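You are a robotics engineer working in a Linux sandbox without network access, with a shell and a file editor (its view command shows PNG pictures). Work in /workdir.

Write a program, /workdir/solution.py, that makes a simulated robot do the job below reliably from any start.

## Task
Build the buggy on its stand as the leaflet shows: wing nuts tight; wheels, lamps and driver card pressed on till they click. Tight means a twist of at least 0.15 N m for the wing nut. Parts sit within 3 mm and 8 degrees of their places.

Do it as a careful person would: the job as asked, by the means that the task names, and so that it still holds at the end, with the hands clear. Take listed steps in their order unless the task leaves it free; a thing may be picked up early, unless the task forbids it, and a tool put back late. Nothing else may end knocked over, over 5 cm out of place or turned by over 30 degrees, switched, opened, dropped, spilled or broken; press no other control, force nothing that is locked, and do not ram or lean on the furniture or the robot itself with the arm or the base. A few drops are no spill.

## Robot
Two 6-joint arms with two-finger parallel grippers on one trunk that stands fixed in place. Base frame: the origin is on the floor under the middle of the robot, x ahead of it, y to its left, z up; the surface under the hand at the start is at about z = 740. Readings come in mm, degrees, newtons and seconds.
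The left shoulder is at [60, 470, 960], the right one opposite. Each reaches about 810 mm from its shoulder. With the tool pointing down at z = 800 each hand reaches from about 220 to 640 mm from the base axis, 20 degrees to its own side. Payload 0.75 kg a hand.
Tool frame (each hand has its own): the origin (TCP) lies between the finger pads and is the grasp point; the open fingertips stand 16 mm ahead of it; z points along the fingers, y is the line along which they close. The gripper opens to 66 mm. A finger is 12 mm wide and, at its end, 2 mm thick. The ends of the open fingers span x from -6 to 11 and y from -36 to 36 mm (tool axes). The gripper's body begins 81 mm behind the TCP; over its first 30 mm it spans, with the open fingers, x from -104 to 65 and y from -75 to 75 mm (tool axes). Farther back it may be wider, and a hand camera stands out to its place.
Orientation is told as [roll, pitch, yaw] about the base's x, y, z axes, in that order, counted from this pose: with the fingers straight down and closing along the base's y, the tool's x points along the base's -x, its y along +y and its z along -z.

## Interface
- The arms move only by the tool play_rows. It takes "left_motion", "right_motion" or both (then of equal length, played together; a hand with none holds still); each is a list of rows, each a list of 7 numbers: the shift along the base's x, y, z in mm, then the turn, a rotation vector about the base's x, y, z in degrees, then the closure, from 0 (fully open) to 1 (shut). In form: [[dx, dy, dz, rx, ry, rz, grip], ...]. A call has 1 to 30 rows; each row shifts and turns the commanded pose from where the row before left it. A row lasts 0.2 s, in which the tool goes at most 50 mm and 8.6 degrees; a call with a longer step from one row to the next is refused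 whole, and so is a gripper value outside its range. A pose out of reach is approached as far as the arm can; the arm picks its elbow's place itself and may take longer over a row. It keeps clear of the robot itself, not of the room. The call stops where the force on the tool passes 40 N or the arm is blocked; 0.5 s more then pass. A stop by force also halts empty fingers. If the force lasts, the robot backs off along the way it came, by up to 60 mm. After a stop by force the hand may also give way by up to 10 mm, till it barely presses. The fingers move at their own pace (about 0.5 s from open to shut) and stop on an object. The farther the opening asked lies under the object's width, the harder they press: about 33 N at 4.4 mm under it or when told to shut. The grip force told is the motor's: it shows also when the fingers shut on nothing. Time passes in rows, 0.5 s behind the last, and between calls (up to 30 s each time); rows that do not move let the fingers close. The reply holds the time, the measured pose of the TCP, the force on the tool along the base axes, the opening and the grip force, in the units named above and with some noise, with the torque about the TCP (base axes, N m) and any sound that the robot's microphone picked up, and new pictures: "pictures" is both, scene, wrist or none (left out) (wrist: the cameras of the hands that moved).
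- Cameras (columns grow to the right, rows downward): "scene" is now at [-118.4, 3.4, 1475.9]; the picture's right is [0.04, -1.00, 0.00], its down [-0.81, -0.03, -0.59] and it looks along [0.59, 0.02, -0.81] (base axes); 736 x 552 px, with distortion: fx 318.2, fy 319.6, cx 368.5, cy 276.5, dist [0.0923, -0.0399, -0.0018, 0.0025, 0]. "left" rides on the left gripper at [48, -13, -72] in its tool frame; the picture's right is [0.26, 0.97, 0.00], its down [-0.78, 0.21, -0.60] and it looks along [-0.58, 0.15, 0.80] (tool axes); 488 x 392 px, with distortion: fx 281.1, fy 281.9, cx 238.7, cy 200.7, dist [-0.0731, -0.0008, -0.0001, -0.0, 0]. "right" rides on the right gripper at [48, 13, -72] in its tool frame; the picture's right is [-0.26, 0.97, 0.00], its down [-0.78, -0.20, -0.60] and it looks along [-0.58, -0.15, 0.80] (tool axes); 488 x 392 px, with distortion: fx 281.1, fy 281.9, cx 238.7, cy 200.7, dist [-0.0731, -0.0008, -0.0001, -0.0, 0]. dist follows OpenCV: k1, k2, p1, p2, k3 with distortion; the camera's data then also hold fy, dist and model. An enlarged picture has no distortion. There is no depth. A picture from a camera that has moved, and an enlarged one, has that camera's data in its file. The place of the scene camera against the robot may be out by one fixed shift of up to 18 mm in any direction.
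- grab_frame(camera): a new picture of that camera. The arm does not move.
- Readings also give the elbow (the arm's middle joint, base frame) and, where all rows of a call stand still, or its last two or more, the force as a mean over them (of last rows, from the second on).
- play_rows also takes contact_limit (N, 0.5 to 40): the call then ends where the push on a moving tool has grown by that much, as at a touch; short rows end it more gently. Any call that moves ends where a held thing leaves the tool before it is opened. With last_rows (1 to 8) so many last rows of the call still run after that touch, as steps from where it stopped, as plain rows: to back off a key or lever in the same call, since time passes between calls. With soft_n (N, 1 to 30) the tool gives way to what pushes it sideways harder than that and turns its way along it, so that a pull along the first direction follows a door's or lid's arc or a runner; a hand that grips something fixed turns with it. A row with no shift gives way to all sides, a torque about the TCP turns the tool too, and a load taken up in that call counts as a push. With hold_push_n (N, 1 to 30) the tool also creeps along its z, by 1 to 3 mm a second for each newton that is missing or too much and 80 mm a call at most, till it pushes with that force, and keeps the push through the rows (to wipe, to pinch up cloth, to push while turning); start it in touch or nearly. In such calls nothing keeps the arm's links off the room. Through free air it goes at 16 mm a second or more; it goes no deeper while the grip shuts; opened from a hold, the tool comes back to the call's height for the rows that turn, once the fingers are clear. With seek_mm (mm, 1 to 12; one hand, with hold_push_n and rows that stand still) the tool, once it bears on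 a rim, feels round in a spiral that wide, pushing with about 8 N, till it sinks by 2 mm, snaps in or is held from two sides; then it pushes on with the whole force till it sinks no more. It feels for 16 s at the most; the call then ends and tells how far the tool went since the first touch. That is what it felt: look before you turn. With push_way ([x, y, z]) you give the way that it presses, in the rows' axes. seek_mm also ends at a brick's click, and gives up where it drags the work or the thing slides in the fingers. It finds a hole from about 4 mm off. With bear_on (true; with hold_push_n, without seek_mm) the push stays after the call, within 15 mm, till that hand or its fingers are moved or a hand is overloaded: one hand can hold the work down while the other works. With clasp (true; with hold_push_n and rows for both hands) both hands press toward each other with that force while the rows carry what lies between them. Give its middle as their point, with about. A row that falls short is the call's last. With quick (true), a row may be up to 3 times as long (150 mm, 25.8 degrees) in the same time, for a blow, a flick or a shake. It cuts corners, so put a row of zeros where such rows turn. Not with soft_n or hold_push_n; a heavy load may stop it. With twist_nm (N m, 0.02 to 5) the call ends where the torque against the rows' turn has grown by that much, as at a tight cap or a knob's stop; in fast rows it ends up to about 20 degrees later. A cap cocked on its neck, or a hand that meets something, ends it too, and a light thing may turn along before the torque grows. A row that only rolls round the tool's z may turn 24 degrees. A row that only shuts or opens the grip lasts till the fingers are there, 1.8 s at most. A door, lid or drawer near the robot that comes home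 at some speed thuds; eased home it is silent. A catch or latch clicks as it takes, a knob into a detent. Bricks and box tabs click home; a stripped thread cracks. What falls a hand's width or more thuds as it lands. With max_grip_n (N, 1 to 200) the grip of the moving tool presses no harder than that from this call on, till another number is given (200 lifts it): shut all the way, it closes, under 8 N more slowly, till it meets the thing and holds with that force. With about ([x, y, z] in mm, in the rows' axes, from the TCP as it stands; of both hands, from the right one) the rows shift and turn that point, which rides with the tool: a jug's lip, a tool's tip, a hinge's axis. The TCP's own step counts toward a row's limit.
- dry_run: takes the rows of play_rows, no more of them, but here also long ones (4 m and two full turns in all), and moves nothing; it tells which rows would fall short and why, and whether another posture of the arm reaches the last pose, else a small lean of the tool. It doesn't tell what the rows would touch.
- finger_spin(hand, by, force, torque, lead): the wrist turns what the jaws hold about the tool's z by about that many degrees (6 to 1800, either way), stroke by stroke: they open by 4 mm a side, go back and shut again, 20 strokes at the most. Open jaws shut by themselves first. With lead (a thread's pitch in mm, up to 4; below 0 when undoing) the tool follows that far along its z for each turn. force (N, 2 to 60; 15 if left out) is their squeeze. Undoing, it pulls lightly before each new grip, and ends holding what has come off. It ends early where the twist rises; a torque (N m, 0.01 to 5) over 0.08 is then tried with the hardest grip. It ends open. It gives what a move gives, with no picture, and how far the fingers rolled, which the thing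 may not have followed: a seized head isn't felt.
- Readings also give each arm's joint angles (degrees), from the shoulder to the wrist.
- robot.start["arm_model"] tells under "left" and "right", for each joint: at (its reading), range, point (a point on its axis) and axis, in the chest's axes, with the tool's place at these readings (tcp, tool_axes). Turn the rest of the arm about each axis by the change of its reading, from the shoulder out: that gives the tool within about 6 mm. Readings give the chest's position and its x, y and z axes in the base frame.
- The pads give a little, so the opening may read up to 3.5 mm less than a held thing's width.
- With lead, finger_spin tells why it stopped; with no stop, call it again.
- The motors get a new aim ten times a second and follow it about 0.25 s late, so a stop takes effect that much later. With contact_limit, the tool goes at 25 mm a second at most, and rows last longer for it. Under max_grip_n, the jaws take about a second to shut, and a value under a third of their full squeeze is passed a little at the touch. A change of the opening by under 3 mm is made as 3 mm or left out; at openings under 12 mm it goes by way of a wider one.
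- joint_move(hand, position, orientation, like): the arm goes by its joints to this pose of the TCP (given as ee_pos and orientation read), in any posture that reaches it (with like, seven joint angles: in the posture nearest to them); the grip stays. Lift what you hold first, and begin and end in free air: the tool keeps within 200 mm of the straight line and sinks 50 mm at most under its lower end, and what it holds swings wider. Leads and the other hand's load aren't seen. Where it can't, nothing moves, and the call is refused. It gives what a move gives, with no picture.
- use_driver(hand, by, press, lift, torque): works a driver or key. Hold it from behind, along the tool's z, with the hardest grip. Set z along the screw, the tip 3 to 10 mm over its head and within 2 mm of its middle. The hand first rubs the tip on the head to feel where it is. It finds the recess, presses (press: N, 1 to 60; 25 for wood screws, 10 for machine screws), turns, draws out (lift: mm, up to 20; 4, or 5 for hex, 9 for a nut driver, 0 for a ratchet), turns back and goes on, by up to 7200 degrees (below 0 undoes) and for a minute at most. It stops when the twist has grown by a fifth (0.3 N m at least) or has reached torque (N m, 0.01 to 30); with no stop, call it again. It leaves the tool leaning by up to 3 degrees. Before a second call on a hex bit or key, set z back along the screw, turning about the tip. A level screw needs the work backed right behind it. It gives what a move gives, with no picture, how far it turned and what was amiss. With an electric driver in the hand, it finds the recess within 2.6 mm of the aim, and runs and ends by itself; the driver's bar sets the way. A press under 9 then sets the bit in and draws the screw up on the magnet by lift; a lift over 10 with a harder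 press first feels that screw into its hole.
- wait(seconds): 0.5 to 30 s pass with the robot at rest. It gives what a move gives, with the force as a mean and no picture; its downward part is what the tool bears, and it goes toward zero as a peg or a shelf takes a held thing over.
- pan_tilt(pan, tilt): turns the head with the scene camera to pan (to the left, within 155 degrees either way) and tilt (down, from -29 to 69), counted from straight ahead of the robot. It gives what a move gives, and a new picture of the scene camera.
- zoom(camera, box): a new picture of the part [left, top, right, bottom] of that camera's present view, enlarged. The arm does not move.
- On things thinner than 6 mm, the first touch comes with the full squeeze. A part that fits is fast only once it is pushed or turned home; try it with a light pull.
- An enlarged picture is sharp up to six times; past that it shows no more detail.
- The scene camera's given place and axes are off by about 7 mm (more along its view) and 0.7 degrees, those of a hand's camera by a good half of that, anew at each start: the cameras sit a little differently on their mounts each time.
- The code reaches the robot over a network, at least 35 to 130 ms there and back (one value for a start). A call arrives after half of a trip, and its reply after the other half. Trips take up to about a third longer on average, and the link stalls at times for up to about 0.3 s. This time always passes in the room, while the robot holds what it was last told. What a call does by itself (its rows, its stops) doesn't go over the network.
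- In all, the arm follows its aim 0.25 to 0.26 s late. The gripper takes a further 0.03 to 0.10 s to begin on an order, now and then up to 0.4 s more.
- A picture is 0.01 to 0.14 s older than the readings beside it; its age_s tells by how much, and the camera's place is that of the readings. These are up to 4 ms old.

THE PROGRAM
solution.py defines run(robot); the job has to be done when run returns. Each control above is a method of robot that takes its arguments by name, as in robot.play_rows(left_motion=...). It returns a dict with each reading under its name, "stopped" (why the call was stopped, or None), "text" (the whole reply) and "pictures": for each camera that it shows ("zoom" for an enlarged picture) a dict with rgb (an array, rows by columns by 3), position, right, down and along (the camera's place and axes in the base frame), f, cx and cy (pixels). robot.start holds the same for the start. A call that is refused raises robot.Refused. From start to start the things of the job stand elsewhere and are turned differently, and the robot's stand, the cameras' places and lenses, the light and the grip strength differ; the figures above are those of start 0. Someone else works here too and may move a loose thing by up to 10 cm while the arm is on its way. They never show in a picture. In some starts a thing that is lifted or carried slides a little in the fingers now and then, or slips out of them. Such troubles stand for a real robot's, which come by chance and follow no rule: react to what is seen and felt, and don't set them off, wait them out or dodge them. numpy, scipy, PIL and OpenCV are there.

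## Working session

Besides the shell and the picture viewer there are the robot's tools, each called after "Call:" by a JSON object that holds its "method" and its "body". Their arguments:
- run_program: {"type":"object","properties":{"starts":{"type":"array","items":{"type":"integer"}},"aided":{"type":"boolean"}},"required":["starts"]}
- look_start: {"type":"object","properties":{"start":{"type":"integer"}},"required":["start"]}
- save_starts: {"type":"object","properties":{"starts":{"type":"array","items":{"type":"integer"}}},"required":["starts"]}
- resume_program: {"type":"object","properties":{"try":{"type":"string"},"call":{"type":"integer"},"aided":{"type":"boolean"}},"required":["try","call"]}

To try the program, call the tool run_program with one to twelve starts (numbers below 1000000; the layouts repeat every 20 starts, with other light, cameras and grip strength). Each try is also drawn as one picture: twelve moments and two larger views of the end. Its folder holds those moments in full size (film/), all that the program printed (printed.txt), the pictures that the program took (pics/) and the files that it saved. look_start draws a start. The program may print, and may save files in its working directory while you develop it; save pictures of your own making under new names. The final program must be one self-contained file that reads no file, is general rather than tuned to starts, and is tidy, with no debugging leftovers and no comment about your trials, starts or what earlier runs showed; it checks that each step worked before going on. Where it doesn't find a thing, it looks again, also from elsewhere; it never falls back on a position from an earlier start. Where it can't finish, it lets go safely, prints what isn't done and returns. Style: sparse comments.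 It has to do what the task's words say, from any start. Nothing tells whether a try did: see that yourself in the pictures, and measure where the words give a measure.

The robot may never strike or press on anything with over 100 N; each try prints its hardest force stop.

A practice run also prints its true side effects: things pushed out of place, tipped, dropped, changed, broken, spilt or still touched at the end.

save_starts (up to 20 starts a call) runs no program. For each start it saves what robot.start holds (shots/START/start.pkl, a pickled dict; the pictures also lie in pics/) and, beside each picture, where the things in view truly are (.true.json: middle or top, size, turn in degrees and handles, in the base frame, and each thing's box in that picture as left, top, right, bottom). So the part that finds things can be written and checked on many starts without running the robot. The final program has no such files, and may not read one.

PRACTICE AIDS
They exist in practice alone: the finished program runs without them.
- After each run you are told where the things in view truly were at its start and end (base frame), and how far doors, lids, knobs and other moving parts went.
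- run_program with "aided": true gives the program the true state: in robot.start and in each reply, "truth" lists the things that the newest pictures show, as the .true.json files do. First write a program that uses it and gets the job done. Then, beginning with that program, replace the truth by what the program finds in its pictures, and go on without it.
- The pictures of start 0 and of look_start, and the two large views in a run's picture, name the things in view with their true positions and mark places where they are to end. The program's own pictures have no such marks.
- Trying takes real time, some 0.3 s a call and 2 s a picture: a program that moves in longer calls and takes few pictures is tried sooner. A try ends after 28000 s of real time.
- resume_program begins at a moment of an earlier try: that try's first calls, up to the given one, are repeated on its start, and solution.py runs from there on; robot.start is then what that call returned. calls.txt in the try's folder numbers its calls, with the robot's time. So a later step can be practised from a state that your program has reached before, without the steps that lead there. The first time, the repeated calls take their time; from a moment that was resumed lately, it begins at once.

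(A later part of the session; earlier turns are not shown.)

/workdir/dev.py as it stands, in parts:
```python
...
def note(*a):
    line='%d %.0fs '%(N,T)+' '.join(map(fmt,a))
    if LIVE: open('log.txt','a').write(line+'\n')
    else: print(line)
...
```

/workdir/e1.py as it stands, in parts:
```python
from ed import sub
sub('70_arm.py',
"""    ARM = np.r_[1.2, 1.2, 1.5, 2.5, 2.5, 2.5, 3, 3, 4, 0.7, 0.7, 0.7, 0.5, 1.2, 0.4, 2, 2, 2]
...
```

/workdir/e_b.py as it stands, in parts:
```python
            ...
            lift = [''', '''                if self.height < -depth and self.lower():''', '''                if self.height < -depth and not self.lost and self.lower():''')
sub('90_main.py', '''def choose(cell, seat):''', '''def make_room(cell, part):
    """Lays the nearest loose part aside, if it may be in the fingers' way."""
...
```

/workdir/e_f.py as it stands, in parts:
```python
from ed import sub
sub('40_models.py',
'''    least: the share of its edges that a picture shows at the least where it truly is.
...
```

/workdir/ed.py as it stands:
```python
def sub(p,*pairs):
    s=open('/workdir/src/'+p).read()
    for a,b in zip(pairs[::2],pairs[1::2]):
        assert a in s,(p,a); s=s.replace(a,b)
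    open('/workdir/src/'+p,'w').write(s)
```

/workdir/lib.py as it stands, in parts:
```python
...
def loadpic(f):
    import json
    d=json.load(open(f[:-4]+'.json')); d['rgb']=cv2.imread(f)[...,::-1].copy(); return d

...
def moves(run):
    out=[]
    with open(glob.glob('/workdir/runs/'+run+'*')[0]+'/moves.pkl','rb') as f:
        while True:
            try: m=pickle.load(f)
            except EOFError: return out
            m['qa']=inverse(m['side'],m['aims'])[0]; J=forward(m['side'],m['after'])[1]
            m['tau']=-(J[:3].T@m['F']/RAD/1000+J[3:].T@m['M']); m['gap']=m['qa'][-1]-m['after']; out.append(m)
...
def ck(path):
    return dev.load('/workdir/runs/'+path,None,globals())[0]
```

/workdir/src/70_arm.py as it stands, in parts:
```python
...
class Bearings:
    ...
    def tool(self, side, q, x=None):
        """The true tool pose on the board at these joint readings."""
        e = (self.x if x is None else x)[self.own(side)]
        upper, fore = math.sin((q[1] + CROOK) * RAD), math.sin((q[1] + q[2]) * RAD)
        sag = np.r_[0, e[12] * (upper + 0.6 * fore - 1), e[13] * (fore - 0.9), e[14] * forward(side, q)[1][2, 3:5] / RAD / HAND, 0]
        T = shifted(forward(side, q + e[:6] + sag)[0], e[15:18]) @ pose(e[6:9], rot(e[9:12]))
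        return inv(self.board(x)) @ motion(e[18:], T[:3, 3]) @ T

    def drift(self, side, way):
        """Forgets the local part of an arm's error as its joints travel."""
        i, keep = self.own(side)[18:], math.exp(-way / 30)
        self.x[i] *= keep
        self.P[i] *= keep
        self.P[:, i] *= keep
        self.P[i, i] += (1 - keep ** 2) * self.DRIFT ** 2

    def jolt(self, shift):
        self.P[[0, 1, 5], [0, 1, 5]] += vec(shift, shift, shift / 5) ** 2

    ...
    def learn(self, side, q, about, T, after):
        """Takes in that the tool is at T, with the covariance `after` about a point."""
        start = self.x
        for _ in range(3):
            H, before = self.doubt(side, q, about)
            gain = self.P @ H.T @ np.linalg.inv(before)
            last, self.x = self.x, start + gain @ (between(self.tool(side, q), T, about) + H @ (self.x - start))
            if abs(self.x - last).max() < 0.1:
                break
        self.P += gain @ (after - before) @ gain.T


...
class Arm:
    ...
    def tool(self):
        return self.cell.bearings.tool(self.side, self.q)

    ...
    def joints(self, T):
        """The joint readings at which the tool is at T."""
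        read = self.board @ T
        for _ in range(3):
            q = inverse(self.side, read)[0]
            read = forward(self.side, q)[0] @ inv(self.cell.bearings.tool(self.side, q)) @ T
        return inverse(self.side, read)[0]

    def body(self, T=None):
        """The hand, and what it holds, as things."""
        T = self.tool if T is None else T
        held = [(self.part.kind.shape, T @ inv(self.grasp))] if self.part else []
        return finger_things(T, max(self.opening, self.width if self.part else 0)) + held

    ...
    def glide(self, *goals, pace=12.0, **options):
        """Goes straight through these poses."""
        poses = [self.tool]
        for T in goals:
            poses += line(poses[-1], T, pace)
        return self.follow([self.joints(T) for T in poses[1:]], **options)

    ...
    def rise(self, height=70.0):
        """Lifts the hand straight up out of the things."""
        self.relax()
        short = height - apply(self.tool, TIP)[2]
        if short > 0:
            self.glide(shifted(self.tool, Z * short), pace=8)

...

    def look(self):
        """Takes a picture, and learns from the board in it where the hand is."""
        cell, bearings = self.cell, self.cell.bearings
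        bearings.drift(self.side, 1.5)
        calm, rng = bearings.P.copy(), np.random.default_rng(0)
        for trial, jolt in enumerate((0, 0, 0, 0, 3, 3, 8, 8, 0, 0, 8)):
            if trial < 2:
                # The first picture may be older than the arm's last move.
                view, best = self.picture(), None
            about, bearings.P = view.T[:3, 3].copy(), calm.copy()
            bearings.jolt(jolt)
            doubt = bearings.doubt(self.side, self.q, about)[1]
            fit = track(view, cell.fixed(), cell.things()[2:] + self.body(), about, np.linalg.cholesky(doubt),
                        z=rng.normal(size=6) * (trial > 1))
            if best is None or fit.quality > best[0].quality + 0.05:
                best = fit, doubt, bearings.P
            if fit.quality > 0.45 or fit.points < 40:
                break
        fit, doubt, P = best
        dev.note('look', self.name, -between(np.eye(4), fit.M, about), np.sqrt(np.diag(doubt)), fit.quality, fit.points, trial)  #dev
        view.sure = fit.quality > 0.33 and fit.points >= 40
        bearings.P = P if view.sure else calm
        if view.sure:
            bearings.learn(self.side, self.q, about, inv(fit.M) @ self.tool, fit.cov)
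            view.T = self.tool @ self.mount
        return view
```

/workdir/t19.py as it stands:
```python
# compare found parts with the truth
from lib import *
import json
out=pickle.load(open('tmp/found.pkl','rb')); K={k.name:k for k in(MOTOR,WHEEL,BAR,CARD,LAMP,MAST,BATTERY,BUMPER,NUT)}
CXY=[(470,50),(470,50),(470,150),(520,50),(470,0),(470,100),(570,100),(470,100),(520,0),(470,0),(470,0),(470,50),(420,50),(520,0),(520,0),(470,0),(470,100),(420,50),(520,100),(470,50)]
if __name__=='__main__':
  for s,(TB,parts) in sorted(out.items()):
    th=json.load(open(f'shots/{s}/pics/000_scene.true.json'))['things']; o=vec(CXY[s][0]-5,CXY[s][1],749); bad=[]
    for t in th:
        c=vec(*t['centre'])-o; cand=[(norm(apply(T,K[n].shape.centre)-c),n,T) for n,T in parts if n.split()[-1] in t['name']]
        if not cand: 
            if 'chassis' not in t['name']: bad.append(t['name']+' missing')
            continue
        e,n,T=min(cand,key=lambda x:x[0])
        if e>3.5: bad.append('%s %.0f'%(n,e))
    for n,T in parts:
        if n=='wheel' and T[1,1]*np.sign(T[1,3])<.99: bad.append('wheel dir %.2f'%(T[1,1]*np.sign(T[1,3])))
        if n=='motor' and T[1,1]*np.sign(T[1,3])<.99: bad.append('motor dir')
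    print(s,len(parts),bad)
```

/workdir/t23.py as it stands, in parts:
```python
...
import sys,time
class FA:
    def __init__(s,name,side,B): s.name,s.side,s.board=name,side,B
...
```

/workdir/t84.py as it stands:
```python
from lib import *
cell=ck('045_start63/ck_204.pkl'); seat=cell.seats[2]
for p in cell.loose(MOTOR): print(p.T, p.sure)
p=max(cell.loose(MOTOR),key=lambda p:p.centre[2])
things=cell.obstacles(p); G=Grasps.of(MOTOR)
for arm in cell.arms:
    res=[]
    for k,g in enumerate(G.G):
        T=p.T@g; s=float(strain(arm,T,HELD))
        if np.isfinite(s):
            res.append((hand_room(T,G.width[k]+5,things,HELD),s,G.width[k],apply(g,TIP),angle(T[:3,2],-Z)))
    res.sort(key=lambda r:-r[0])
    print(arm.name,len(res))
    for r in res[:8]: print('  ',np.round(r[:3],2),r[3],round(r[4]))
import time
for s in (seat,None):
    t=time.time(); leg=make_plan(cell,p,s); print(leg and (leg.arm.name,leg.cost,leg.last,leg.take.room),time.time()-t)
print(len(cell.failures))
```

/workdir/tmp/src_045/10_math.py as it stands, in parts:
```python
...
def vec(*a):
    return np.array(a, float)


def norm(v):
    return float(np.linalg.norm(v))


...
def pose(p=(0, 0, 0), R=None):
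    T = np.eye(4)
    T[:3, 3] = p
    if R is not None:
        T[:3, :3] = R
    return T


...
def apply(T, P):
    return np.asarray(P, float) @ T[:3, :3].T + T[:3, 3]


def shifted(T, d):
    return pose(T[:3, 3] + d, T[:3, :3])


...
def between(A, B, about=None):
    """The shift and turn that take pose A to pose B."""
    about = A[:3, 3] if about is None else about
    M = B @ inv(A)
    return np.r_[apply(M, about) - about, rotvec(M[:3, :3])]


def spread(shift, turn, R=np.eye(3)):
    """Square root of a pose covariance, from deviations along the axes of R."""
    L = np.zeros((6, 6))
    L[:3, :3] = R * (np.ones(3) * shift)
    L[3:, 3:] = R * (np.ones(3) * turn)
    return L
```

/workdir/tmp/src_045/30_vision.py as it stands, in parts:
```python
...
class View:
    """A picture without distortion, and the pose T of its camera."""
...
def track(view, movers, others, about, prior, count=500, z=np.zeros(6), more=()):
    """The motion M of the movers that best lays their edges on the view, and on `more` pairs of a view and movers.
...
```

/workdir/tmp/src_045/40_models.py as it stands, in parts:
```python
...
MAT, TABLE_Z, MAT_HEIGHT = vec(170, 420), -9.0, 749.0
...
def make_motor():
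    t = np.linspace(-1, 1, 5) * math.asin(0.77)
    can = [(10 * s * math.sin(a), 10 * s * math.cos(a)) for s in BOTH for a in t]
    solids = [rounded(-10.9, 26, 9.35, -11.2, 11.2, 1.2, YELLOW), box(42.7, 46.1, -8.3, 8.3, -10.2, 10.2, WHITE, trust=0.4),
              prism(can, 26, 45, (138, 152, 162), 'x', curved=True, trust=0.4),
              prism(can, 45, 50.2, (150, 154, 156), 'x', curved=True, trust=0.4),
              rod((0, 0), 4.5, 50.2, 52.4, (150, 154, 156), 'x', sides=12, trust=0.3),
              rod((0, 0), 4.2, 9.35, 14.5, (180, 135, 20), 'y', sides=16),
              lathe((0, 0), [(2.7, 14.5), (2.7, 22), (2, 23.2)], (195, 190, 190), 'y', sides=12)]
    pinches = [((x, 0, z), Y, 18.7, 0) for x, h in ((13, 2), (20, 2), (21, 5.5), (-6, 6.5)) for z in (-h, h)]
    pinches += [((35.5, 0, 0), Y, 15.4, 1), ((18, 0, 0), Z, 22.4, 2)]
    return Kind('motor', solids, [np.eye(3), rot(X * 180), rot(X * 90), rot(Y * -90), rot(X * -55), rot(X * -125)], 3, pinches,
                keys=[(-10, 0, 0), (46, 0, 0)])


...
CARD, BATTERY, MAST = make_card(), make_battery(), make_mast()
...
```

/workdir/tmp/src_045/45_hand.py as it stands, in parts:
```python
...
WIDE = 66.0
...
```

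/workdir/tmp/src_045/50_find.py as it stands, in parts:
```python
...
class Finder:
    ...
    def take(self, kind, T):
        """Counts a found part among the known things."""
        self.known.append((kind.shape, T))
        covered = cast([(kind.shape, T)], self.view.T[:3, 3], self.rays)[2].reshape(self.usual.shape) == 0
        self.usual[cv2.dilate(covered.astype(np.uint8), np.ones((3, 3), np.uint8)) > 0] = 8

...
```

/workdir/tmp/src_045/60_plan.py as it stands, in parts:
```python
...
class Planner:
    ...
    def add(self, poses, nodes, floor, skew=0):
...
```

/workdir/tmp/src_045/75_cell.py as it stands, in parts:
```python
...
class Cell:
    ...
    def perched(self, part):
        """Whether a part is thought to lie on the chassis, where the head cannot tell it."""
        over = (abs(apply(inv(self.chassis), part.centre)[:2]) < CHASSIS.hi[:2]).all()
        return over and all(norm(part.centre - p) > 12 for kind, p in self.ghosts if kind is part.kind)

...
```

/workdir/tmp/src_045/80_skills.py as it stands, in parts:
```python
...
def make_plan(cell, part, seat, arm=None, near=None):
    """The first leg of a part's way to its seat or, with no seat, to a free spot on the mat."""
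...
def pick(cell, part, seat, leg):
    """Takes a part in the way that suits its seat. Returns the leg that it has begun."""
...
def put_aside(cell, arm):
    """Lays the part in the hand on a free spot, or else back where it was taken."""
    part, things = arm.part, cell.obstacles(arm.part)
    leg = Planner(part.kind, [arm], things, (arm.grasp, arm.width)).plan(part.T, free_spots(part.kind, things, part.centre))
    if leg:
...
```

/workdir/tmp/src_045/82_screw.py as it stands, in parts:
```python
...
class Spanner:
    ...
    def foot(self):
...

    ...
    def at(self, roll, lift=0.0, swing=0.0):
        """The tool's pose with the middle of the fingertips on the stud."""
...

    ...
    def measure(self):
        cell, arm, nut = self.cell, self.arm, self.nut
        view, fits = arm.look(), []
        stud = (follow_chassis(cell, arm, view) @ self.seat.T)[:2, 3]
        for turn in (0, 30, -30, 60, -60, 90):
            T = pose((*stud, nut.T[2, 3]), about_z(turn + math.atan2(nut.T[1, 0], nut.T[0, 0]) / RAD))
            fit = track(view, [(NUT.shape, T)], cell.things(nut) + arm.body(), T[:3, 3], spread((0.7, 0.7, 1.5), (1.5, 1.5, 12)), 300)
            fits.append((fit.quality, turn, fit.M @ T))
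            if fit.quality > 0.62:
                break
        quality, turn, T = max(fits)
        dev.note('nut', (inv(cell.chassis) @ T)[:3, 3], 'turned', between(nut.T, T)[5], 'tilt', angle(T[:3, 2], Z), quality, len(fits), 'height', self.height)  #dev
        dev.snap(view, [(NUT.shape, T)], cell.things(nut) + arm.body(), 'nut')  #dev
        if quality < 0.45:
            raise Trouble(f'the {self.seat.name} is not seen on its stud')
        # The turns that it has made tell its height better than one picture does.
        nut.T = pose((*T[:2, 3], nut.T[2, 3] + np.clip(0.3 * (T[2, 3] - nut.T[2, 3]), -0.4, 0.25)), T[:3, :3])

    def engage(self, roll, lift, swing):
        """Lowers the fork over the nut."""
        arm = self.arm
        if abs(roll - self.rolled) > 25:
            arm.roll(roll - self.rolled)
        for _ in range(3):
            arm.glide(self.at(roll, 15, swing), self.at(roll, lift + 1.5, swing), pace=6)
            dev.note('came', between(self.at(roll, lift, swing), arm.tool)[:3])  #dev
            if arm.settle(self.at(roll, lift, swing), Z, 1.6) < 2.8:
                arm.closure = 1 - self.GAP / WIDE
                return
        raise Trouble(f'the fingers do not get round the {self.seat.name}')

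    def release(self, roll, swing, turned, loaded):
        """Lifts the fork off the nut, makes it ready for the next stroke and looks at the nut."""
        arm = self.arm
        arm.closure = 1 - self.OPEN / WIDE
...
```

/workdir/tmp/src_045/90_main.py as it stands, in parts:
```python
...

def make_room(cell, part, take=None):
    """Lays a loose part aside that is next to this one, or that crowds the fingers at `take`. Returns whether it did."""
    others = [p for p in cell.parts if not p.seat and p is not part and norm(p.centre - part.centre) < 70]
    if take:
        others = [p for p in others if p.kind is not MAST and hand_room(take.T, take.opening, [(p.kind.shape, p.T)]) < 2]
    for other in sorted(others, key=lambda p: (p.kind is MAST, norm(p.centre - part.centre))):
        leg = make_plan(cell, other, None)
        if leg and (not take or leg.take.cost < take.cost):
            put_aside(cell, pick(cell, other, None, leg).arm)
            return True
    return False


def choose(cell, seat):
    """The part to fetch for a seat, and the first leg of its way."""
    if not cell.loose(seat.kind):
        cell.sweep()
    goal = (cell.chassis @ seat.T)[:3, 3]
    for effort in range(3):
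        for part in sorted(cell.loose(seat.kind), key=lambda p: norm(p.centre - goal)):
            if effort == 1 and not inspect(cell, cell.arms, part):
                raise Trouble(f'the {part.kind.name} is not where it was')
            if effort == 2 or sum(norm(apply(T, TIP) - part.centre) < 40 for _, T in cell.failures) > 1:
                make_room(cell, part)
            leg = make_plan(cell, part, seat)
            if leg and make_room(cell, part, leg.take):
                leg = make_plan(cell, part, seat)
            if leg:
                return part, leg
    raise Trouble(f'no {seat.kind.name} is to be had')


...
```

```bash
cd /workdir; cat > e2.py <<'EOF'
from ed import sub
sub('70_arm.py',
"""    def look(self):
""",
"""    def square(self, view, fit):
        \"\"\"The mat's grid looks the same a square farther on. Returns the shift at which the things on the mat fit best.\"\"\"
        def match(shift):
            things = [(shape, fit.M @ shifted(T, shift)) for shape, T in self.cell.things()[:-1]]
            other = track(view, things[1:], things[:1] + self.body(), view.T[:3, 3], spread(1.2, 0.2), 300)
            return other.quality * min(1, other.points / 60) - 0.15 * shift.any()

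        return max((vec(i, j, 0) * GRID for i in (0, 1, -1) for j in (0, 1, -1)), key=match)

    def look(self):
""",
"""        bearings.P = P if view.sure else calm
        if view.sure:
""",
"""        bearings.P = P if view.sure else calm
        if view.sure:
            shift = self.square(view, fit) if norm(apply(fit.M, about) - about) > 6 else np.zeros(3)
            if shift.any(): dev.note('SQUARE', shift)  #dev
            fit.M = fit.M @ pose(shift)
            bearings.jolt(norm(shift))
""")
sub('82_screw.py',
"""        view, fits = arm.look(), []
""",
"""        if norm(between(self.at(self.rolled), arm.tool)[:2]) > 16:
            arm.glide(self.at(self.rolled, 18))
        view, fits = arm.look(), []
""",
"""            fits.append((fit.quality, turn, fit.M @ T))
            if fit.quality > 0.62:
""",
"""            fits.append((fit.quality * (fit.points > 40), turn, fit.M @ T))
            if fits[-1][0] > 0.62:
""",
"""        for _ in range(3):
            arm.glide(self.at(roll, 15, swing), self.at(roll, lift + 1.5, swing), pace=6)
""",
"""        play = arm.play.x.copy()
        for _ in range(2):
            arm.glide(self.at(roll, 15, swing), self.at(roll, lift + 1.5, swing), pace=6)
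""",
"""                arm.closure = 1 - self.GAP / WIDE
                return
""",
"""                arm.closure = 1 - self.GAP / WIDE
                return
            # Moves that were blocked tell nothing of the joints.
            arm.play.x = play.copy()
            arm.rise(self.foot[2] + max(self.height, 0) + 19)
            arm.look()
""")
sub('40_models.py',
"""    pinches += [((35.5, 0, 0), Y, 15.4, 1), ((18, 0, 0), Z, 22.4, 2)]
""",
"""    pinches += [((35.5, 0, 0), Y, 15.4, 1), ((18, 0, 0), Z, 22.4, 2), ((22, 3, 0), Z, 22.4, 0), ((35.5, 0, 0), Z, 20, 2)]
""")
sub('90_main.py',
"""def make_room(cell, part, take=None):
""",
"""def lay_aside(cell, part, worth=np.inf):
    \"\"\"Moves a part to a free spot, if taking it costs less than `worth`. Returns whether it did.\"\"\"
    leg = make_plan(cell, part, None)
    if not leg or leg.take.cost >= worth:
        return False
    put_aside(cell, pick(cell, part, None, leg).arm)
    return True


def make_room(cell, part, take=None):
""",
"""    for other in sorted(others, key=lambda p: (p.kind is MAST, norm(p.centre - part.centre))):
        leg = make_plan(cell, other, None)
        if leg and (not take or leg.take.cost < take.cost):
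            put_aside(cell, pick(cell, other, None, leg).arm)
            return True
    return False
""",
"""    others.sort(key=lambda p: (p.kind is MAST, norm(p.centre - part.centre)))
    return any(lay_aside(cell, other, take.cost if take else np.inf) for other in others)
""",
"""            if leg and make_room(cell, part, leg.take):
""",
"""            if make_room(cell, part, leg.take) if leg else (effort or cell.perched(part)) and lay_aside(cell, part):
""")
EOF
PYTHONPATH=. python e2.py; grep -n "20" src/40_models.py | sed -n 1,12p; sed -n 1,40p src/40_models.py
```

```text
4:BLUE, TAN, DARK, TYRE, RED = (65, 100, 150), (190, 170, 120), (58, 58, 64), (48, 46, 46), (130, 36, 42)
5:YELLOW, STEEL, WHITE, TEAL = (218, 172, 38), (125, 128, 133), (210, 208, 202), (64, 136, 141)
6:GREEN, AMBER, GREY, HOLE = (55, 120, 75), (215, 118, 30), (92, 92, 98), (18, 20, 24)
8:MAT, TABLE_Z, MAT_HEIGHT = vec(170, 420), -9.0, 749.0
37:        solids += [block(20.3 + s * 109.2, 0, 3.6, 20, 0, 20, TAN), block(20.3, s * 49.3, 20, 2.9, 0, 20, TAN),
40:    return Shape(solids, [[(x, -400, 0), (x, 400, 0)] for x in range(-160, 161, 20)] +
41:                 [[(-160, y, 0), (160, y, 0)] for y in range(-400, 401, 20)])
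57:TABLE_TOP = Shape([box(-220, 500, -700, 680, -40, TABLE_Z, TABLE, trust=0)])
58:ON_STAND = pose((20.3, 0, 21))
94:              rod((0, 0), 4.2, 9.35, 14.5, (180, 135, 20), 'y', sides=16),
96:    pinches = [((x, 0, z), Y, 18.7, 0) for x, h in ((13, 2), (20, 2), (21, 5.5), (-6, 6.5)) for z in (-h, h)]
97:    pinches += [((35.5, 0, 0), Y, 15.4, 1), ((18, 0, 0), Z, 22.4, 2), ((22, 3, 0), Z, 22.4, 0), ((35.5, 0, 0), Z, 20, 2)]
# ---------------------------------------------------------------- the kit
# Lengths are in mm. The world frame is the board's: origin on the middle of the mat, x away from the robot.

BLUE, TAN, DARK, TYRE, RED = (65, 100, 150), (190, 170, 120), (58, 58, 64), (48, 46, 46), (130, 36, 42)
YELLOW, STEEL, WHITE, TEAL = (218, 172, 38), (125, 128, 133), (210, 208, 202), (64, 136, 141)
GREEN, AMBER, GREY, HOLE = (55, 120, 75), (215, 118, 30), (92, 92, 98), (18, 20, 24)
GOLD, PINK, TABLE, GRIPPER = (225, 185, 70), (130, 100, 112), (122, 122, 124), (40, 40, 43)
MAT, TABLE_Z, MAT_HEIGHT = vec(170, 420), -9.0, 749.0
MAST_HOLDER = vec(116.2, -341, 0)
BOTH = (1, -1)


def walls(x, y, hx, hy, wx, wy, h, colour):
    return [box(x - hx, x + hx, y - hy, y - hy + wy, 0, h, colour), box(x - hx, x + hx, y + hy - wy, y + hy, 0, h, colour),
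            box(x - hx, x - hx + wx, y - hy + wy, y + hy - wy, 0, h, colour),
            box(x + hx - wx, x + hx, y - hy + wy, y + hy - wy, 0, h, colour)]


def block(x, y, hx, hy, z0, z1, colour, **kw):
    return box(x - hx, x + hx, y - hy, y + hy, z0, z1, colour, **kw)


def rounded(x0, x1, hy, z0, z1, c, colour):
    def ring(i, z):
        a, b, y, k = x0 + i, x1 - i, hy - i, c - 0.586 * i
        return [(a + k, -y, z), (b - k, -y, z), (b, k - y, z), (b, y - k, z), (b - k, y, z), (a + k, y, z), (a, y - k, z),
                (a, k - y, z)]
    solid = Solid([ring(c, z0), ring(0, z0 + c), ring(0, z1 - c), ring(c, z1)], colour)
    solid.smooth[:] = True
    return solid


def make_board():
    solids = [block(0, 0, *MAT, -0.3, 0, BLUE), block(0, 0, *MAT, TABLE_Z, -0.3, TAN, trust=0.1),
              rod(MAST_HOLDER, 10, 0, 15.7, TAN)]
    for s in BOTH:
        solids += [block(20.3 + s * 109.2, 0, 3.6, 20, 0, 20, TAN), block(20.3, s * 49.3, 20, 2.9, 0, 20, TAN),
                   block(35.6 + s * 3.5, -351.2, 2, 17, 0, 7.7, TAN), block(18.3, 341.3 + s * 25.1, 48.3, 3, 0, 8, TAN)]
        solids += [block(x + s * 16, y, 1.7, 11, 0, 5, TAN, trust=0.2) for x in (-102, -12) for y in (134.2, -134.2)]
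    return Shape(solids, [[(x, -400, 0), (x, 400, 0)] for x in range(-160, 161, 20)] +
```

```bash
cd /workdir; cat > e3.py <<'EOF'
from ed import sub
sub('40_models.py',"MAT, TABLE_Z, MAT_HEIGHT = vec(170, 420), -9.0, 749.0","MAT, GRID, TABLE_Z, MAT_HEIGHT = vec(170, 420), 20, -9.0, 749.0",
"range(-160, 161, 20)","range(-160, 161, GRID)","range(-400, 401, 20)","range(-400, 401, GRID)")
EOF
PYTHONPATH=. python e3.py
cat > t89.py <<'EOF'
# looks with a displaced board: is the right square found?
from lib import *
import copy,time
run=sys.argv[1]; d=glob.glob('/workdir/runs/'+run+'*')[0]
cks=sorted(int(f.split('_')[-1][:-4]) for f in glob.glob(d+'/ck_*'))
fs=sorted(glob.glob(d+'/pics/*_zoom.png'),key=lambda f:int(os.path.basename(f).split('_')[0]))
ns=[int(l.split()[0]) for l in open(d+'/calls.txt') if l.split()[-1]=='zoom'][-len(fs):]
pic=dict(zip(ns,fs)); M=moves(run); rng=np.random.default_rng(1); note=dev.note; dev.note=lambda *a:0
looks=[(int(w[0]),w[3]) for w in map(str.split,open(d+'/log.txt')) if len(w)>3 and w[2]=='look']
done=set()
for k in cks[::3]:
    nxt=[l for l in looks if l[0]>k]
    if not nxt or nxt[0][0] in done: continue
    n,side=nxt[0]; done.add(n)
    c=ck(d.split('/')[-1]+'/ck_%d.pkl'%k); a=c.arms[side=='right']
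    m=[m for m in M if m['n']<=n and m['side']==a.side][-1]; c.bearings.drift(a.side,40); a.q=m['after']
    a.picture=lambda: View(loadpic(pic[n]),a.tool@a.mount)
    B=copy.deepcopy(c.bearings); a.look(); true=a.tool; out=[]
    for _ in range(3):
        c.bearings=copy.deepcopy(B); e=rng.uniform(-16,16,2); c.bearings.x[:2]+=e; t=time.time()
        s=a.look().sure; out.append((e.round(),between(true,a.tool)[:2].round(),s,round(time.time()-t,1)))
    print(n,*['%s->%s %s %ss'%o for o in out])
EOF
./r t89.py 045_start52
```

```text
33 [ 0. 14.]->[ -0. -20.] True 0.1s [-11.  14.]->[0. 0.] True 0.4s [-6. -2.]->[ 0. -0.] True 0.4s
59 [10. -3.]->[ 0. -0.] True 0.3s [  2. -15.]->[-0. 20.] True 0.1s [8. 1.]->[ 0. -0.] True 0.4s
90 [-5.  9.]->[  0. -11.] True 0.4s [-6. -1.]->[0. 0.] True 0.3s [-12.  -3.]->[0. 0.] True 0.6s
114 [-9. -8.]->[-0.  0.] True 0.7s [ 8. -7.]->[-0.  7.] True 0.4s [-0. 15.]->[  0. -20.] True 0.3s
136 [15.  7.]->[0. 0.] True 0.6s [ 1. -7.]->[0. 0.] True 0.1s [-11.  15.]->[-0.  0.] True 0.4s
164 [  1. -12.]->[0. 0.] True 0.5s [4. 9.]->[-0.  0.] True 0.5s [ 4. 13.]->[-0.  0.] True 0.4s
184 [-15.   1.]->[20. -0.] True 0.1s [ -1. -14.]->[-0.  0.] True 0.5s [ 5. 11.]->[-0. -0.] True 0.4s
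336 [ 3. -8.]->[0. 0.] True 0.5s [11.  0.]->[ 0. -0.] True 0.6s [0. 8.]->[-0. -0.] True 0.6s
469 [-11.  10.]->[-0.  0.] True 0.6s [6. 9.]->[-1. -8.] True 0.1s [-10.  10.]->[-0.  0.] True 0.6s
516 [-10. -13.]->[-0. -0.] True 0.6s [11. 12.]->[-0. -0.] True 0.7s [12. -1.]->[-0. -0.] True 0.6s
563 [ -7. -16.]->[-0.  0.] True 0.7s [5. 7.]->[-0. -7.] True 0.1s [11. -7.]->[ 0. -0.] True 0.7s
607 [-9.  4.]->[-0.  0.] True 0.7s [10. 15.]->[-0.  0.] True 0.6s [-11.  -1.]->[-0.  0.] True 0.7s
651 [13. -2.]->[-0.  0.] True 0.4s [  3. -15.]->[-0.  0.] True 0.5s [ 6. 13.]->[-0.  0.] True 0.5s
678 [10. 12.]->[ 0. -0.] True 1.0s [ 5. -8.]->[ 0. -0.] True 0.6s [ 9. -9.]->[ 0. -0.] True 0.6s
708 [ 11. -14.]->[ 0. -0.] True 0.6s [ 10. -11.]->[ 0. -0.] True 0.7s [-4. -6.]->[0. 0.] True 0.1s
757 [  6. -10.]->[-0.  0.] True 0.6s [ -3. -16.]->[ 0. 20.] True 0.1s [-8. -3.]->[-0. -0.] True 0.6s
784 [-13.   4.]->[ 0. -0.] True 0.5s [-4.  7.]->[-0. -0.] True 0.5s [ 5. -2.]->[-1.  0.] True 0.1s
839 [12.  4.]->[ 0. -0.] True 0.4s [10. -5.]->[0. 0.] True 0.4s [  1. -10.]->[0. 0.] True 0.4s
```

```bash
cd /workdir; sed -i 's/if norm(apply(fit.M, about) - about) > 6 else/if norm(apply(fit.M, about) - about) > 4 else/' src/70_arm.py; timeout 500 ./r t84.py | tail -3; timeout 400 ./r t23.py 3:67 15:68 2>&1 | tail -42
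```

```text
None 1.387434959411621
('left', np.float64(4.609631539285768), True, 2.663857503538683) 1.8427863121032715
0
Traceback (most recent call last):
  File "/workdir/t23.py", line 23, in <module>
    leg=Planner(seat.kind,arms,things,spare=spare).plan(p[1],goals,seat.way,seat.travel-seat.drop)
  File "/workdir/src/60_plan.py", line 202, in plan
    self.add(np.array(goals), np.ones(len(goals)), 0)
    ~~~~~~~~^^^^^^^^^^^^^^^^^^^^^^^^^^^^^^^^^^^^^^^^^
  File "/workdir/src/60_plan.py", line 158, in add
    seated += 3.5 * arm.pulls(self.entry[0])
                    ^^^^^^^^^
AttributeError: 'FA' object has no attribute 'pulls'
```

```bash
cd /workdir; grep -n "class FA" -A4 t23.py; sed -i 's/^class FA:/class FA:\n    pulls=Arm.pulls/' t23.py; timeout 400 ./r t23.py 3:67 15:68 2>&1 | cut -c1-170 | tail -42
```

```text
4:class FA:
5-    def __init__(s,name,side,B): s.name,s.side,s.board=name,side,B
6-out=pickle.load(open('tmp/found.pkl','rb'))
7-for a in sys.argv[1:]:
8-    s,*sl=map(int,a.split(':')); sl=vec(*(sl+[0,0])[:2],0)
3:67 [448  50] 13s fwnut:lr9/60° llam:rl16/52° rlam:rr16/52°(-8, 0) dcar:rl15/52°
15:68 [397   0] 12s fwnut:ll11/60° llam:rr18/52°s0.2 rlam:rr18/52°s0.2 dcar:r7/52°
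```

```bash
cd /workdir; rm -rf tmp/src_046; cp -r src tmp/src_046; python build.py plain=1; python -c "import ast;ast.parse(open('solution.py').read())"; cat cfg.json; cat build.py
```

```text
built {'plain': 1} 2746
{"plain": 1}import glob,sys,json,re
final='final' in sys.argv
cfg={}
for a in sys.argv[1:]:
    if '=' in a:
        k,v=a.split('=',1); cfg[k]=int(v) if v.lstrip('-').isdigit() else v
json.dump(cfg,open('/workdir/cfg.json','w'))
src='\n\n'.join(open(f).read() for f in sorted(glob.glob('/workdir/src/*.py')))
if final:
    src=''.join(l for l in src.splitlines(True) if not l.rstrip().endswith('#dev'))
    assert 'dev.' not in src
else:
    src="import sys; sys.path.insert(0,'/workdir'); import dev\n"+src
    if 'exp' in cfg: src+='\n'+open('/workdir/'+cfg['exp']).read()
open('/workdir/solution.py','w').write(src); compile(src,'solution.py','exec'); print('built',cfg,len(src.splitlines()))
```

Call:
{"method": "run_program", "body": {"starts": [83,70,55,56]}}

```text
start 83: the program ran to its end; ended at 1456 s after 993 calls; force stops 0; side effects: none; picture: runs/046_start83/film.png
truly, at the start (base frame, mm): yellow drive motor middle [455.0, 282.0, 760.0], turned 0.0 degrees; yellow drive motor middle [585.0, 282.0, 760.0], turned 180.0 degrees; yellow drive motor middle [455.0, -182.0, 760.0], turned 0.0 degrees; yellow drive motor middle [585.0, -182.0, 760.0], turned -180.0 degrees; teal clamp bar middle [507.0, 390.0, 760.0], turned -90.0 degrees; teal clamp bar middle [559.0, 390.0, 760.0], turned -90.0 degrees; grey bumper middle [656.0, 418.0, 755.0], turned 81.0 degrees; block battery middle [491.0, -287.0, 773.0], turned -82.0 degrees; flag mast middle [630.0, -303.0, 801.0], turned -90.0 degrees; red wheel middle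 [413.0, 184.0, 775.0], turned 0.0 degrees; red wheel middle [503.0, 184.0, 775.0], turned -180.0 degrees; red wheel middle [413.0, -84.0, 775.0], turned 0.0 degrees; red wheel middle [503.0, -84.0, 775.0], turned 180.0 degrees; wing nut middle [410.0, 413.0, 755.0], turned 119.0 degrees; amber lamp middle [347.0, 25.0, 756.0], turned -158.0 degrees; wing nut middle [464.0, 388.0, 755.0], turned 1.0 degrees
truly, at the end (base frame, mm): yellow drive motor middle [486.0, 99.0, 781.0], turned 3.0 degrees; yellow drive motor middle [569.0, 103.0, 781.0], turned -177.0 degrees; yellow drive motor middle [490.0, 20.0, 781.0], turned 3.0 degrees; yellow drive motor middle [572.0, 25.0, 781.0], turned -177.0 degrees; teal clamp bar middle [475.0, 58.0, 795.0], turned -88.0 degrees; teal clamp bar middle [584.0, 65.0, 795.0], turned -89.0 degrees; grey bumper middle [434.0, 58.0, 776.0], turned 93.0 degrees; block battery middle [544.0, 63.0, 794.0], turned -88.0 degrees; flag mast middle [633.0, 67.0, 822.0], turned 2.0 degrees; red wheel middle [465.0, 115.0, 781.0], turned 3.0 degrees; red wheel middle [589.0, 121.0, 781.0], turned -177.0 degrees; red wheel middle [470.0, 3.0, 781.0], turned 3.0 degrees; red wheel middle [594.0, 9.0, 781.0], turned -177.0 degrees; wing nut middle [474.0, 59.0, 806.0], turned -19.0 degrees; amber lamp middle [434.0, 87.0, 791.0], turned -35.0 degrees; wing nut middle [584.0, 64.0, 806.0], turned -85.0 degrees
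the buggy is built

start 70: the program ran to its end; ended at 1350 s after 916 calls; force stops 0; side effects: none; picture: runs/046_start70/film.png
truly, at the start (base frame, mm): yellow drive motor middle [405.0, 232.0, 760.0], turned 0.0 degrees; yellow drive motor middle [535.0, 232.0, 760.0], turned 180.0 degrees; yellow drive motor middle [405.0, -232.0, 760.0], turned 0.0 degrees; yellow drive motor middle [535.0, -232.0, 760.0], turned -180.0 degrees; teal clamp bar middle [457.0, 340.0, 760.0], turned -90.0 degrees; teal clamp bar middle [509.0, 340.0, 760.0], turned -90.0 degrees; grey bumper middle [299.0, 189.0, 755.0], turned -89.0 degrees; block battery middle [357.0, -347.0, 773.0], turned 157.0 degrees; flag mast middle [580.0, -353.0, 801.0], turned -90.0 degrees; red wheel middle [363.0, 134.0, 775.0], turned 0.0 degrees; red wheel middle [453.0, 134.0, 775.0], turned -180.0 degrees; red wheel middle [363.0, -134.0, 775.0], turned 0.0 degrees; red wheel middle [453.0, -134.0, 775.0], turned 180.0 degrees; wing nut middle [563.0, 292.0, 755.0], turned -5.0 degrees; amber lamp middle [611.0, -383.0, 756.0], turned -90.0 degrees; wing nut middle [399.0, 376.0, 755.0], turned -158.0 degrees
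truly, at the end (base frame, mm): yellow drive motor middle [437.0, 42.0, 781.0], turned 2.0 degrees; yellow drive motor middle [521.0, 45.0, 781.0], turned -178.0 degrees; yellow drive motor middle [440.0, -37.0, 781.0], turned 2.0 degrees; yellow drive motor middle [523.0, -34.0, 781.0], turned -178.0 degrees; teal clamp bar middle [425.0, 1.0, 795.0], turned -89.0 degrees; teal clamp bar middle [535.0, 6.0, 795.0], turned -90.0 degrees; grey bumper middle [386.0, 0.0, 776.0], turned -88.0 degrees; block battery middle [495.0, 5.0, 794.0], turned 92.0 degrees; flag mast middle [584.0, 7.0, 822.0], turned 2.0 degrees; red wheel middle [416.0, 58.0, 781.0], turned 2.0 degrees; red wheel middle [540.0, 62.0, 781.0], turned -178.0 degrees; red wheel middle [421.0, -55.0, 781.0], turned 2.0 degrees; red wheel middle [544.0, -50.0, 781.0], turned -178.0 degrees; wing nut middle [535.0, 6.0, 806.0], turned -83.0 degrees; amber lamp middle [387.0, -30.0, 791.0], turned 171.0 degrees; wing nut middle [425.0, 2.0, 806.0], turned -141.0 degrees
the buggy is built

start 55: the program ran to its end; ended at 1404 s after 942 calls; force stops 0; side effects: none; picture: runs/046_start55/film.png
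truly, at the start (base frame, mm): yellow drive motor middle [405.0, 232.0, 760.0], turned 0.0 degrees; yellow drive motor middle [535.0, 232.0, 760.0], turned 180.0 degrees; yellow drive motor middle [405.0, -232.0, 760.0], turned 0.0 degrees; yellow drive motor middle [535.0, -232.0, 760.0], turned -180.0 degrees; teal clamp bar middle [457.0, 340.0, 760.0], turned -90.0 degrees; teal clamp bar middle [509.0, 340.0, 760.0], turned -90.0 degrees; grey bumper middle [297.0, 231.0, 755.0], turned 10.0 degrees; block battery middle [485.0, -402.0, 773.0], turned -55.0 degrees; flag mast middle [580.0, -353.0, 801.0], turned -90.0 degrees; red wheel middle [363.0, 134.0, 775.0], turned 0.0 degrees; red wheel middle [453.0, 134.0, 775.0], turned -180.0 degrees; red wheel middle [363.0, -134.0, 775.0], turned 0.0 degrees; red wheel middle [453.0, -134.0, 775.0], turned 180.0 degrees; wing nut middle [390.0, 343.0, 755.0], turned 0.0 degrees; amber lamp middle [376.0, -450.0, 747.0], turned -34.0 degrees; wing nut middle [396.0, 403.0, 755.0], turned -93.0 degrees
truly, at the end (base frame, mm): yellow drive motor middle [441.0, 37.0, 781.0], turned 6.0 degrees; yellow drive motor middle [524.0, 45.0, 781.0], turned -174.0 degrees; yellow drive motor middle [449.0, -41.0, 781.0], turned 6.0 degrees; yellow drive motor middle [531.0, -33.0, 781.0], turned -174.0 degrees; teal clamp bar middle [431.0, -3.0, 795.0], turned -85.0 degrees; teal clamp bar middle [540.0, 8.0, 795.0], turned -86.0 degrees; grey bumper middle [393.0, -8.0, 776.0], turned -84.0 degrees; block battery middle [500.0, 3.0, 794.0], turned -84.0 degrees; flag mast middle [589.0, 13.0, 822.0], turned 5.0 degrees; red wheel middle [419.0, 51.0, 781.0], turned 6.0 degrees; red wheel middle [542.0, 64.0,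 781.0], turned -174.0 degrees; red wheel middle [430.0, -60.0, 781.0], turned 6.0 degrees; red wheel middle [553.0, -48.0, 781.0], turned -174.0 degrees; wing nut middle [541.0, 7.0, 806.0], turned -88.0 degrees; amber lamp middle [395.0, -38.0, 791.0], turned -94.0 degrees; wing nut middle [431.0, -4.0, 806.0], turned -121.0 degrees
the buggy is built

start 56: the program ran to its end; ended at 1583 s after 1113 calls; force stops 0; side effects: none; picture: runs/046_start56/film.png
truly, at the start (base frame, mm): yellow drive motor middle [405.0, 332.0, 760.0], turned 0.0 degrees; yellow drive motor middle [534.0, 332.0, 760.0], turned -180.0 degrees; yellow drive motor middle [406.0, -132.0, 760.0], turned 0.0 degrees; yellow drive motor middle [535.0, -132.0, 760.0], turned -180.0 degrees; teal clamp bar middle [457.0, 440.0, 760.0], turned -90.0 degrees; teal clamp bar middle [509.0, 440.0, 760.0], turned -90.0 degrees; grey bumper middle [613.0, 439.0, 755.0], turned -128.0 degrees; block battery middle [500.0, -204.0, 773.0], turned 103.0 degrees; flag mast middle [580.0, -253.0, 801.0], turned -90.0 degrees; red wheel middle [363.0, 234.0, 775.0], turned 0.0 degrees; red wheel middle [453.0, 234.0, 775.0], turned -180.0 degrees; red wheel middle [363.0, -34.0, 775.0], turned 0.0 degrees; red wheel middle [453.0, -34.0, 775.0], turned -180.0 degrees; wing nut middle [380.0, 472.0, 757.0], turned -70.0 degrees; amber lamp middle [652.0, -237.0, 747.0], turned 159.0 degrees; wing nut middle [353.0, 388.0, 755.0], turned -72.0 degrees
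truly, at the end (base frame, mm): yellow drive motor middle [440.0, 144.0, 781.0], turned 3.0 degrees; yellow drive motor middle [522.0, 148.0, 781.0], turned -177.0 degrees; yellow drive motor middle [443.0, 65.0, 781.0], turned 3.0 degrees; yellow drive motor middle [526.0, 69.0, 781.0], turned -177.0 degrees; teal clamp bar middle [428.0, 103.0, 795.0], turned 92.0 degrees; teal clamp bar middle [538.0, 109.0, 795.0], turned -88.0 degrees; grey bumper middle [389.0, 102.0, 776.0], turned 93.0 degrees; block battery middle [497.0, 107.0, 794.0], turned -87.0 degrees; flag mast middle [587.0, 112.0, 822.0], turned 3.0 degrees; red wheel middle [418.0, 159.0, 781.0], turned 3.0 degrees; red wheel middle [542.0, 166.0, 781.0], turned -177.0 degrees; red wheel middle [424.0, 47.0, 781.0], turned 3.0 degrees; red wheel middle [548.0, 53.0, 781.0], turned -177.0 degrees; wing nut middle [428.0, 104.0, 806.0], turned -83.0 degrees; amber lamp middle [390.0, 72.0, 791.0], turned 176.0 degrees; wing nut middle [537.0, 109.0, 806.0], turned -94.0 degrees
trouble: the wing nut cannot be held as its seat demands
the buggy is built
```

```bash
cd /workdir; for s in 83 70 55 56; do echo == $s snaps $(grep -c "SOUND.*snap" runs/046_start$s/log.txt); grep -E "TROUBLE|TIGHT|BUG|SLID|STOP|SQUARE|NUDGED|trouble" runs/046_start$s/log.txt | cut -c1-150; grep SOUND runs/046_start$s/log.txt | grep -v snap; grep ENTERED runs/046_start$s/log.txt | awk '{printf "%s ", $NF}'; echo; grep " look " runs/046_start$s/log.txt | awk '$NF>1' | wc -l; done; ls runs/046_start83/film
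```

```text
== 83 snaps 7
58 90s BOARD SLID [-74.4 3.7 -0.1 0.0 0.0 0.0]
63 97s BOARD SLID [0.8 2.4 -0.4 -0.0 0.0 1.5]
331 549s STOP stopped in row 13 (left hand): the held thing left the tool; the commanded pose is now the measured one
371 593s TIGHT 0.39 -0.32
489 839s STOP stopped in row 16 (left hand): the torque grew by the amount asked; the commanded pose is now the measured one
508 858s TIGHT 0.35 -0.32
986 1446s BOARD SLID [69.4 -9.3 -0.0 0.0 0.0 0.0]
991 1452s BOARD SLID [-1.1 13.5 0.6 0.0 -0.0 1.3]
0 2 0 0 1 0 0 0 1 1 0 0 1 1 0 0 16 0 
1
== 70 snaps 7
74 118s BOARD SLID [-69.8 3.8 0.5 0.0 0.0 0.0]
79 124s BOARD SLID [0.5 2.6 -0.4 0.0 0.0 1.7]
356 588s STOP stopped in row 14 (left hand): the held thing left the tool; the commanded pose is now the measured one
378 611s TIGHT 0.33 -0.14
483 831s STOP stopped in row 24 (left hand): the torque grew by the amount asked; the commanded pose is now the measured one
503 854s TIGHT 0.42 -0.27
909 1340s BOARD SLID [63.7 -14.4 -0.6 0.0 0.0 0.0]
914 1346s BOARD SLID [0.6 10.5 0.6 -0.0 -0.1 2.0]
1 0 1 1 1 0 0 0 0 0 0 0 0 0 0 1 1 1 
7
== 55 snaps 7
62 108s BOARD SLID [-73.4 4.0 0.5 0.0 0.0 0.0]
67 114s BOARD SLID [0.6 2.5 -0.5 0.0 0.0 1.7]
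341 563s STOP stopped in row 15 (left hand): the held thing left the tool; the commanded pose is now the measured one
362 588s TIGHT 0.34 -0.41
502 851s STOP stopped in row 15 (left hand): the held thing left the tool; the commanded pose is now the measured one
538 894s TIGHT 0.37 -0.63
935 1394s BOARD SLID [70.9 -13.7 -0.5 0.0 0.0 0.0]
940 1400s BOARD SLID [2.8 7.5 0.5 0.0 -0.0 2.7]
1 0 1 2 1 0 0 0 1 0 0 0 0 0 0 1 1 1 
9
== 56 snaps 8
43 64s BOARD SLID [-39.7 4.0 0.6 0.0 0.0 0.0]
48 70s BOARD SLID [0.4 1.2 -0.4 -0.0 0.0 1.1]
301 410s TROUBLE the wing nut cannot be held as its seat demands
496 745s STOP stopped in row 21 (left hand): the torque grew by the amount asked; the commanded pose is now the measured one
517 768s TIGHT 0.37 -0.00
621 990s STOP stopped in row 19 (left hand): the torque grew by the amount asked; the commanded pose is now the measured one
643 1012s TIGHT 0.34 1.70
712 1086s NUDGED [-1.4 13.3 0.8 -0.0 -0.1 0.4] [-12.3 -13.9 4.8]
1106 1574s BOARD SLID [35.6 -9.2 -0.5 0.0 0.0 0.0]
1111 1579s BOARD SLID [1.3 9.8 0.2 0.0 -0.0 0.4]
973 1392s SOUND ['pop']
0 0 1 0 2 1 2 2 1 0 0 0 1 0 1 1 3 2 
10
00_0s.png
01_46s.png
02_97s.png
03_159s.png
04_223s.png
05_359s.png
06_521s.png
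07_800s.png
08_935s.png
09_1094s.png
10_1345s.png
11_1456s.png
```

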